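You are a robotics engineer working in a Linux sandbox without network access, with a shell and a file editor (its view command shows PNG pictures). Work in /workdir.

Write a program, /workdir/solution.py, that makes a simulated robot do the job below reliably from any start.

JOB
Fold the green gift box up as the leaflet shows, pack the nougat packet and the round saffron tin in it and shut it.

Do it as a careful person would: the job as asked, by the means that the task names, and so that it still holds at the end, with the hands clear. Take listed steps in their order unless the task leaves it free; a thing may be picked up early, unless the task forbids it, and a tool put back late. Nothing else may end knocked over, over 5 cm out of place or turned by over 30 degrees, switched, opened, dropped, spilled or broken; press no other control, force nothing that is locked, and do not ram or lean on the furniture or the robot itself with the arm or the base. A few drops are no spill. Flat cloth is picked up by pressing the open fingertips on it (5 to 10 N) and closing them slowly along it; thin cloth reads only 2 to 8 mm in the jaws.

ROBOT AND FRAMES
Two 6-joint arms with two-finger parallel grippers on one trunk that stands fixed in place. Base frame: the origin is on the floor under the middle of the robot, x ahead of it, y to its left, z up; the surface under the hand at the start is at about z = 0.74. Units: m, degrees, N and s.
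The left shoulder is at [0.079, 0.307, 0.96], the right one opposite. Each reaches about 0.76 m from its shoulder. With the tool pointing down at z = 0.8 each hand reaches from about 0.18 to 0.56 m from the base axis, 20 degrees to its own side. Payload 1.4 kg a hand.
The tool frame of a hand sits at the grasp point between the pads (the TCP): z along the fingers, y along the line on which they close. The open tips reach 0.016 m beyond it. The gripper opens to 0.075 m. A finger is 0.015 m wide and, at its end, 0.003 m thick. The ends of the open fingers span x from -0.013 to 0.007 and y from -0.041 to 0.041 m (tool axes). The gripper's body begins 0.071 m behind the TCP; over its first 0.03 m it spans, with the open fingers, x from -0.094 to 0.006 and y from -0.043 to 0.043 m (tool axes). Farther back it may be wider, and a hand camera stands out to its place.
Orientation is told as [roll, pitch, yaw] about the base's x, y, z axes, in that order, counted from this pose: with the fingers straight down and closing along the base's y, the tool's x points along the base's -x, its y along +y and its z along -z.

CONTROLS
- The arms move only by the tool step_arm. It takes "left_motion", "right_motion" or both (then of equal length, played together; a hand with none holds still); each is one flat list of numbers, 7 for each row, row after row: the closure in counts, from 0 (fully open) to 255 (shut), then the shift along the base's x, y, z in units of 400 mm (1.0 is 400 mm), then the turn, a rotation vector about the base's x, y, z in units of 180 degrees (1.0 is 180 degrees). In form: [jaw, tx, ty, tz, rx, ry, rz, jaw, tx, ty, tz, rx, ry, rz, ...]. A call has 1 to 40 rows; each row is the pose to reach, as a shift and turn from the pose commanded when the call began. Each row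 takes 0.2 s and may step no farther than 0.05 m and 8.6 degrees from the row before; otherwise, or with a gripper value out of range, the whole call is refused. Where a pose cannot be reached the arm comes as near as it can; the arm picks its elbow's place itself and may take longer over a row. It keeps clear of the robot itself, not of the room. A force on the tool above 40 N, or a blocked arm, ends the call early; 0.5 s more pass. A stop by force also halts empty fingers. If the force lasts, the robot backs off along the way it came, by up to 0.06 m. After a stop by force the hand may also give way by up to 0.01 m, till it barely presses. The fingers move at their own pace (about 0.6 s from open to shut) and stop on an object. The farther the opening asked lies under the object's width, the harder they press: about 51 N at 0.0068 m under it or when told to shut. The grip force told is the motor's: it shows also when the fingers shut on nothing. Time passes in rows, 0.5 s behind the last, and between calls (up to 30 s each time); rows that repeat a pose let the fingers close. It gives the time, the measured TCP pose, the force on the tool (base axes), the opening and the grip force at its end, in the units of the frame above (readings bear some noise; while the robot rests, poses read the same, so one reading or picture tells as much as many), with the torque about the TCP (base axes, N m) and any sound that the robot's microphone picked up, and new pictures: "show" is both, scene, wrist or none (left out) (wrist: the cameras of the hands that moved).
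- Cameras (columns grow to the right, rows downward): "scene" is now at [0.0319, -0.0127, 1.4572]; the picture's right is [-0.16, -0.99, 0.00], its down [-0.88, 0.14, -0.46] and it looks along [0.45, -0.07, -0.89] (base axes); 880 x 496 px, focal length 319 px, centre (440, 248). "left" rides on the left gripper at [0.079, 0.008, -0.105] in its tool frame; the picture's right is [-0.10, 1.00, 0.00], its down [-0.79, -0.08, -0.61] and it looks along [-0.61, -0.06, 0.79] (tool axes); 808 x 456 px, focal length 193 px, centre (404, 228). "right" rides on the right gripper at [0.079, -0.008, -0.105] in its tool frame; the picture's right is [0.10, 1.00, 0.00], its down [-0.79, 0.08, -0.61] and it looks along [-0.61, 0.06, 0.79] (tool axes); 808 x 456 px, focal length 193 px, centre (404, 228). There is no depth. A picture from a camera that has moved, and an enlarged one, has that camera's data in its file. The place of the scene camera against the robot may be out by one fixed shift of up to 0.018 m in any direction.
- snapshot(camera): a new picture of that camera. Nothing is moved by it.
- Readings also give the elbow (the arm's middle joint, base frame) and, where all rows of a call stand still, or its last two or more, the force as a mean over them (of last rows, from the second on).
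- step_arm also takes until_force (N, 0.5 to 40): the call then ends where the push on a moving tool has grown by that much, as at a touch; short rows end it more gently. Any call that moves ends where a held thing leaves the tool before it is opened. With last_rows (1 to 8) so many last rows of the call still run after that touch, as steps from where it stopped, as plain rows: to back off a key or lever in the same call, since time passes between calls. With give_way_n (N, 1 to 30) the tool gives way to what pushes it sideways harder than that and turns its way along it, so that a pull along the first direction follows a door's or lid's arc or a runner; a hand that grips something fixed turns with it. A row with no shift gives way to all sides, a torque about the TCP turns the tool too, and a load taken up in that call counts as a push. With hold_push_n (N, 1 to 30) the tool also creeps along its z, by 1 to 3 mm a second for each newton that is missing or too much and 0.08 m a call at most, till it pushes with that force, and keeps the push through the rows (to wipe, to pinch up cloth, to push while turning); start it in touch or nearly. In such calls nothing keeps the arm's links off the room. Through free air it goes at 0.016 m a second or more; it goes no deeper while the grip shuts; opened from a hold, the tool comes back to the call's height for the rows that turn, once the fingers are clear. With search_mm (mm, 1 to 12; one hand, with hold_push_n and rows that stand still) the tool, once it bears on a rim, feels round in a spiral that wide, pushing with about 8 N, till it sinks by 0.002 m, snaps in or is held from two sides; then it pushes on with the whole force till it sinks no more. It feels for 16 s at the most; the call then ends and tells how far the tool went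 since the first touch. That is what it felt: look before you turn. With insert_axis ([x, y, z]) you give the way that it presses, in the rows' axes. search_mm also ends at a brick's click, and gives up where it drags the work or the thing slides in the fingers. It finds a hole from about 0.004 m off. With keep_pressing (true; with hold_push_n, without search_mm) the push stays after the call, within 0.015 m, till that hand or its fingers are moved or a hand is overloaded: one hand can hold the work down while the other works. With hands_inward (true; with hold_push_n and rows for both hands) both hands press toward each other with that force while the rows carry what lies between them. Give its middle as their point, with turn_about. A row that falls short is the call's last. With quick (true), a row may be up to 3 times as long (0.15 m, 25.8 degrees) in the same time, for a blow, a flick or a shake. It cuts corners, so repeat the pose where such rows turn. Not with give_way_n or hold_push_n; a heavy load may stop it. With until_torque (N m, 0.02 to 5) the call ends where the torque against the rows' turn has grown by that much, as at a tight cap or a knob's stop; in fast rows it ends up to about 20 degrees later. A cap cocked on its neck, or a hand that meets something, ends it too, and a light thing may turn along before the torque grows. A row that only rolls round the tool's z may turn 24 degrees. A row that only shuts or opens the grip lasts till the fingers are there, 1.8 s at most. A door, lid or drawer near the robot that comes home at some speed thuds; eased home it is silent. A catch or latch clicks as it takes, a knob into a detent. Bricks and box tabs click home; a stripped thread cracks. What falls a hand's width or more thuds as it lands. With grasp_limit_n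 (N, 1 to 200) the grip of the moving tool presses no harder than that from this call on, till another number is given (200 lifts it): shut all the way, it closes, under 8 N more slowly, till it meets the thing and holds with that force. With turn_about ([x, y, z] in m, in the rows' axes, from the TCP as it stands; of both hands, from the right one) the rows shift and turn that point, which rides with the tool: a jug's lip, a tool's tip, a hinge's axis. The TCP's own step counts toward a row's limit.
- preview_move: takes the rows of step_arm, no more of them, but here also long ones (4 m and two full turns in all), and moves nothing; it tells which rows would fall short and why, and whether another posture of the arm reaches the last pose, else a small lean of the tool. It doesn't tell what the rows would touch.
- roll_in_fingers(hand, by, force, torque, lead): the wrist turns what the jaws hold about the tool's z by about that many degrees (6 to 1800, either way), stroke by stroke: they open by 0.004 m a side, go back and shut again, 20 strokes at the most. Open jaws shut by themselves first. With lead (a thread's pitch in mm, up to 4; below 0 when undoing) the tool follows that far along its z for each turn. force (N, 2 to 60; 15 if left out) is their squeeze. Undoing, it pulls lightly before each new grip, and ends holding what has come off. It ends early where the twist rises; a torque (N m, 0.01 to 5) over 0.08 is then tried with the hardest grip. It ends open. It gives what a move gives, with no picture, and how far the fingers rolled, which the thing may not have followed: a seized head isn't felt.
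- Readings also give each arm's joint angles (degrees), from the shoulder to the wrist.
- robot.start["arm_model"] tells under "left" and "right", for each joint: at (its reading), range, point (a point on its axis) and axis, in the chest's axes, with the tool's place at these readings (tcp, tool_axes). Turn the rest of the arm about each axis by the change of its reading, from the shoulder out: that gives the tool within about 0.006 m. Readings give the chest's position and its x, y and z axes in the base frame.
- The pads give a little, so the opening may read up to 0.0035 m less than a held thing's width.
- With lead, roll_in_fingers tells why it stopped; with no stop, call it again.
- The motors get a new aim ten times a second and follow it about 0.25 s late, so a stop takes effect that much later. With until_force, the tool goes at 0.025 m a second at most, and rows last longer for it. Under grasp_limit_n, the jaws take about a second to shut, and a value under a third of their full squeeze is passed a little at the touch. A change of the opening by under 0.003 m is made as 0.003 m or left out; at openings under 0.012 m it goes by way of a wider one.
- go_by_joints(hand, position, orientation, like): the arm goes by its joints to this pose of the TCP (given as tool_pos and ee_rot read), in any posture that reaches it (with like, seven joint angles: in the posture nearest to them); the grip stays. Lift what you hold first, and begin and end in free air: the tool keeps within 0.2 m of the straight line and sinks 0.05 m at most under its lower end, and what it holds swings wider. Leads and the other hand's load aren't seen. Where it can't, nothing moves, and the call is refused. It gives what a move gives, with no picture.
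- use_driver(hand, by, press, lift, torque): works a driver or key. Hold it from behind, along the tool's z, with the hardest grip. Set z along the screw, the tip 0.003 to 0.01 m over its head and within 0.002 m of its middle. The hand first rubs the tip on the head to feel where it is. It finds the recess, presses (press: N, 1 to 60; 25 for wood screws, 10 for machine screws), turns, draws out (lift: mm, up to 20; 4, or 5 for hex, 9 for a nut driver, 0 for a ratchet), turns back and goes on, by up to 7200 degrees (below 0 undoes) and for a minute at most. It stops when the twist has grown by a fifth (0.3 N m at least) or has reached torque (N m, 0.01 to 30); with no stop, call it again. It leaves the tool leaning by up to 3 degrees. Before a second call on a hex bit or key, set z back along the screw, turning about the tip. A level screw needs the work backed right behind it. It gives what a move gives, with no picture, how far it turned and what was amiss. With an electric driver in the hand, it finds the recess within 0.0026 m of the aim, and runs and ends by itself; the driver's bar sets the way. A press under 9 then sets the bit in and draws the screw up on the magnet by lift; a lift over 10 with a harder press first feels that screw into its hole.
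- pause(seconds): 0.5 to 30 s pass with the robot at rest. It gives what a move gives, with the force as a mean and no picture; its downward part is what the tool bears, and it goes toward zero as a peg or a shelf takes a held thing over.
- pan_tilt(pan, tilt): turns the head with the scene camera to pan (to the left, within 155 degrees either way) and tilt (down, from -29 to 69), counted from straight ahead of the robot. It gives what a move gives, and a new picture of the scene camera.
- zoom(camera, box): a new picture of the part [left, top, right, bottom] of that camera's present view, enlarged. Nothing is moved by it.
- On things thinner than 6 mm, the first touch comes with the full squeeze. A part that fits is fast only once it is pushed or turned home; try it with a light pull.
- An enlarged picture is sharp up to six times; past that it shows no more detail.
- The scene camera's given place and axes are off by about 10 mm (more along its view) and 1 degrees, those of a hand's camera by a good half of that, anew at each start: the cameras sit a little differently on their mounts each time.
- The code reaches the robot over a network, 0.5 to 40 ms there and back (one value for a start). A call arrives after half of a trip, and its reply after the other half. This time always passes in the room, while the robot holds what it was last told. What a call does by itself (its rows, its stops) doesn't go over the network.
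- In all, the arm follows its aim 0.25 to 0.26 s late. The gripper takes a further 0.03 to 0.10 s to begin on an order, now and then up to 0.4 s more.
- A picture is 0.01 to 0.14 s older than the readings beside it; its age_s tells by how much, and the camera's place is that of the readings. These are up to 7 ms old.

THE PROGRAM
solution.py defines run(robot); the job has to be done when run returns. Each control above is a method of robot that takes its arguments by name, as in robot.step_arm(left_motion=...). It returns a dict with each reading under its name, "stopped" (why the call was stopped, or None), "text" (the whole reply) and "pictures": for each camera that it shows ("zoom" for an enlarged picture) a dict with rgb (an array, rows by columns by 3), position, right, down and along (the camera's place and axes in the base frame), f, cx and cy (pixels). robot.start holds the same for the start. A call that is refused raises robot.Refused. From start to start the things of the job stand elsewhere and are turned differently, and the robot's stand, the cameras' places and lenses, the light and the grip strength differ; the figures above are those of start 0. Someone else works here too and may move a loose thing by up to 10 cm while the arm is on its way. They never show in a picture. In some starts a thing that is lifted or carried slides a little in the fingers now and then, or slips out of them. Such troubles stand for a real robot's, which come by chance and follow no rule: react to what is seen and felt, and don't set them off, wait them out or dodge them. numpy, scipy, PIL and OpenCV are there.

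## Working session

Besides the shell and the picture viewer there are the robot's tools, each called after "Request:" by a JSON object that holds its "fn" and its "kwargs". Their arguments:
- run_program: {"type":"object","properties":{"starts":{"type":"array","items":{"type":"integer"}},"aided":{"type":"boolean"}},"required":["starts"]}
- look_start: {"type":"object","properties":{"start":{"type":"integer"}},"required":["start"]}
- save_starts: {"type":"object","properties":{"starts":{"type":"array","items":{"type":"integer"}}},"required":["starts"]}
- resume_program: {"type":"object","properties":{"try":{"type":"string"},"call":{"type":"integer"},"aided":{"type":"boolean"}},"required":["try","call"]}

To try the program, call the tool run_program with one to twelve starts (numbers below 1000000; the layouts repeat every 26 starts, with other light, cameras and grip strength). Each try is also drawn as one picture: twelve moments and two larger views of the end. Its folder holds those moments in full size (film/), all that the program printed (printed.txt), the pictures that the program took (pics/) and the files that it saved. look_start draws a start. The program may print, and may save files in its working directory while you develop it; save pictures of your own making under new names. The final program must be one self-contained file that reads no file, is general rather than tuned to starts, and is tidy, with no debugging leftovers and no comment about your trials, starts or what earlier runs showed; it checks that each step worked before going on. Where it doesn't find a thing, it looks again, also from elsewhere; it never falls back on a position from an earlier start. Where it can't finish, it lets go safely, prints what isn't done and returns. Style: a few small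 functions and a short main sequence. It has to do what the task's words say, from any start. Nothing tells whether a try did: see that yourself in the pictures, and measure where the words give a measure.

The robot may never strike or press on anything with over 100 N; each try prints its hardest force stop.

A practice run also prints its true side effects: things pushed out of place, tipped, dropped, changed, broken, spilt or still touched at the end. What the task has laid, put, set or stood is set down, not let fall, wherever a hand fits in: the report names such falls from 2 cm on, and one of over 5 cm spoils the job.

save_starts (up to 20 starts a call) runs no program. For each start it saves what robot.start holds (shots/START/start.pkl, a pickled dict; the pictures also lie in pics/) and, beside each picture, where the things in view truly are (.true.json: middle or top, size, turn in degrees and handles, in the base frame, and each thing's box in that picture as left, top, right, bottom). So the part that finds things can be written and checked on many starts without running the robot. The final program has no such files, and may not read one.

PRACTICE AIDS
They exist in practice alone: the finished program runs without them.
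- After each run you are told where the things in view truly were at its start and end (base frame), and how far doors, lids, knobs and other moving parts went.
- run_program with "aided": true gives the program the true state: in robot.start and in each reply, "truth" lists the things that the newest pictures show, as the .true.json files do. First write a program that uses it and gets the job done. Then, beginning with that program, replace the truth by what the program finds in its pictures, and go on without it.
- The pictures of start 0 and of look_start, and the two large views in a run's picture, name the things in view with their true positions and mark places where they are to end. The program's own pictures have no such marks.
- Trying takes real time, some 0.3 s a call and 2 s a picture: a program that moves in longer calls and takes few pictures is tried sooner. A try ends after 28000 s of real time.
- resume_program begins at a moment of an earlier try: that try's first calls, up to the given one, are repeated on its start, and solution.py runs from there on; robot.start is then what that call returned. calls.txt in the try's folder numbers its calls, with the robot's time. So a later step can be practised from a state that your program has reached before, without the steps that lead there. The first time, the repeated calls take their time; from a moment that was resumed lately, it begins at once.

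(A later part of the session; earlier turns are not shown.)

View /tmp/m.png

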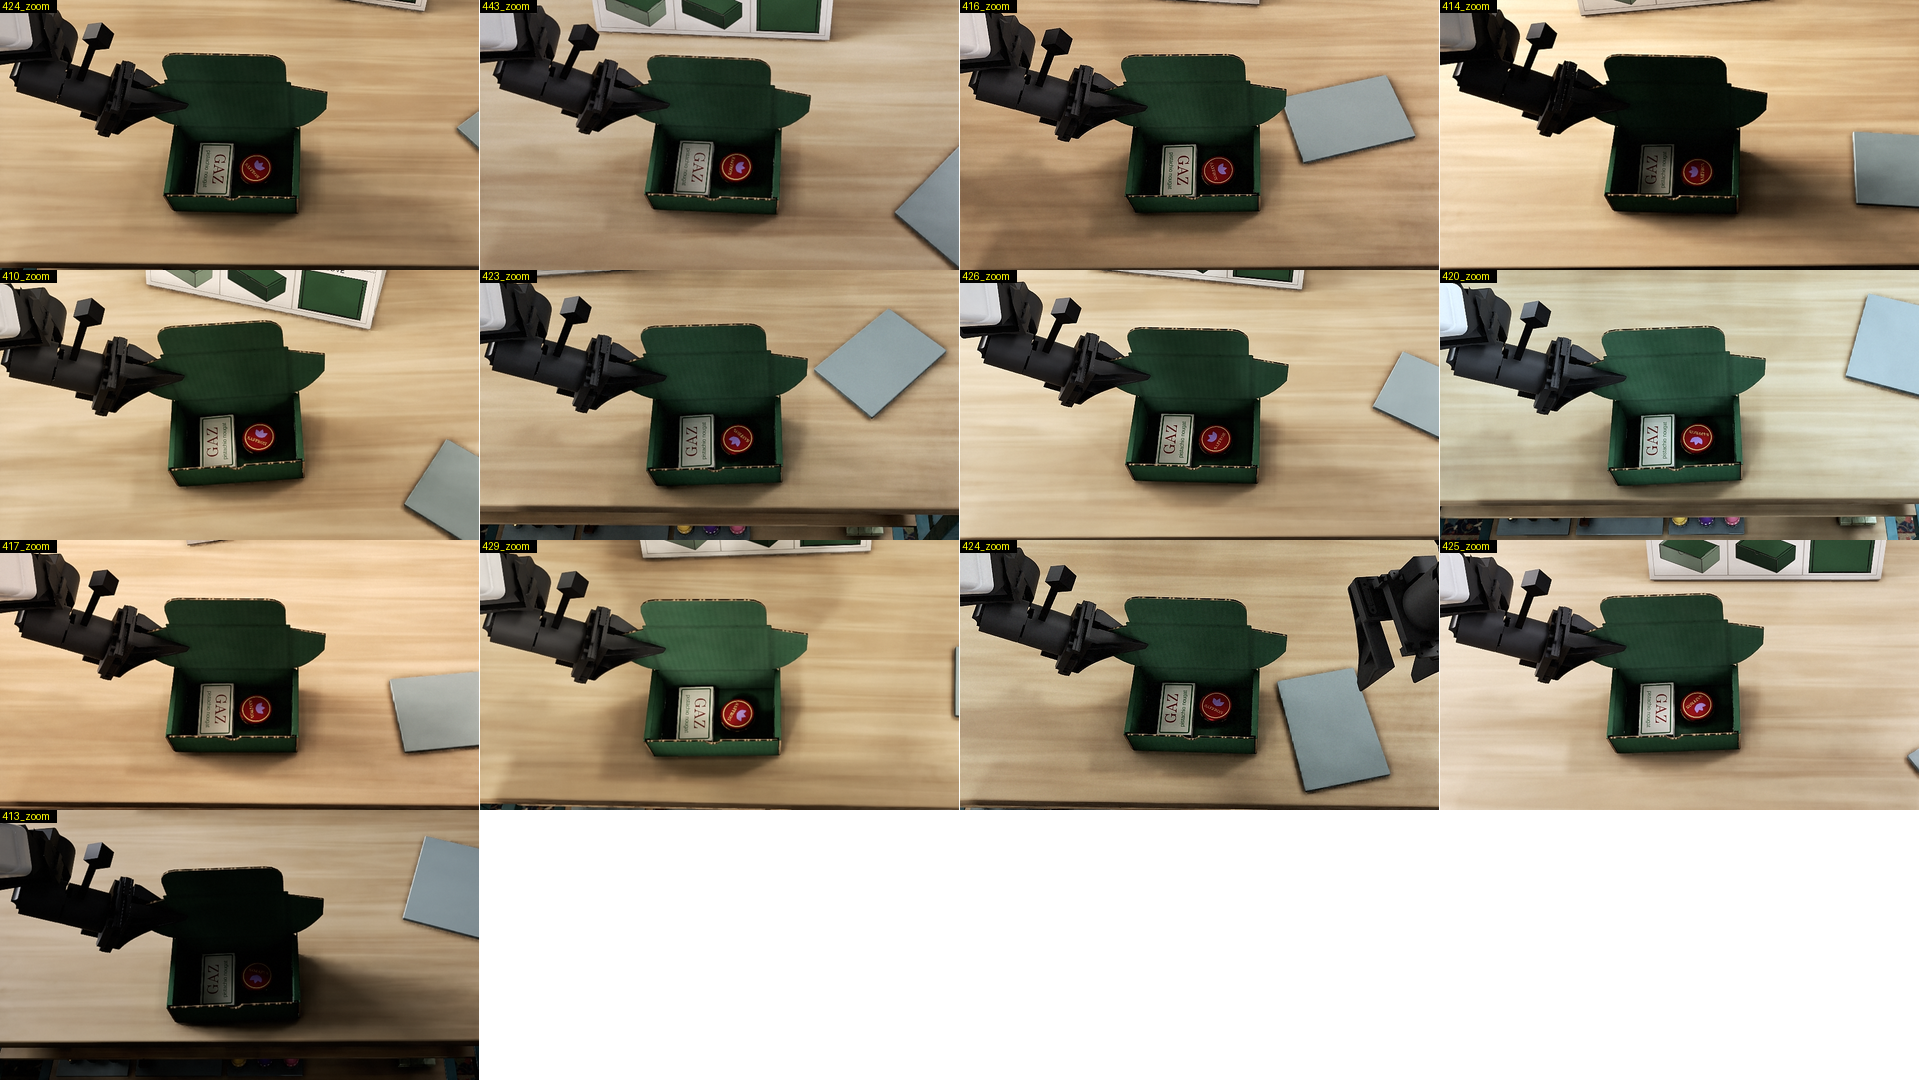

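View /tmp/m2.png

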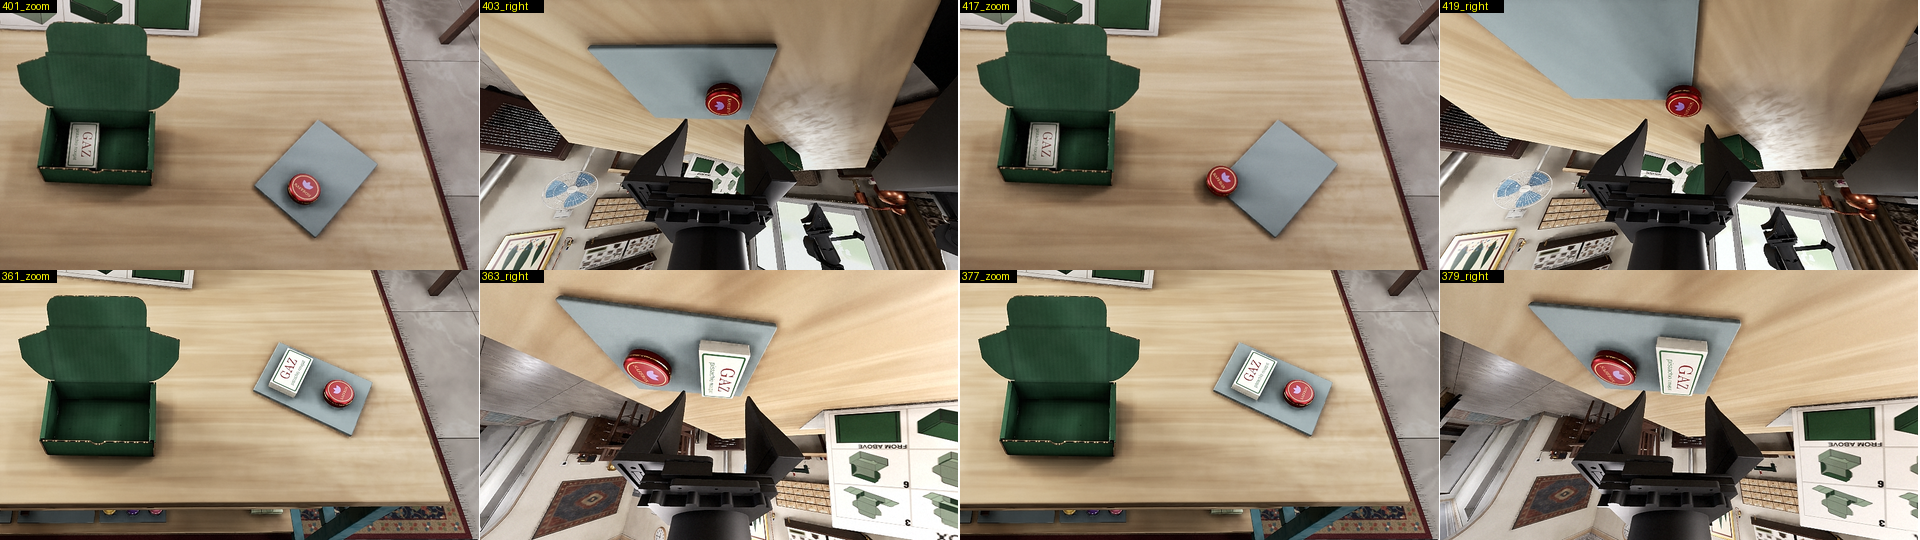

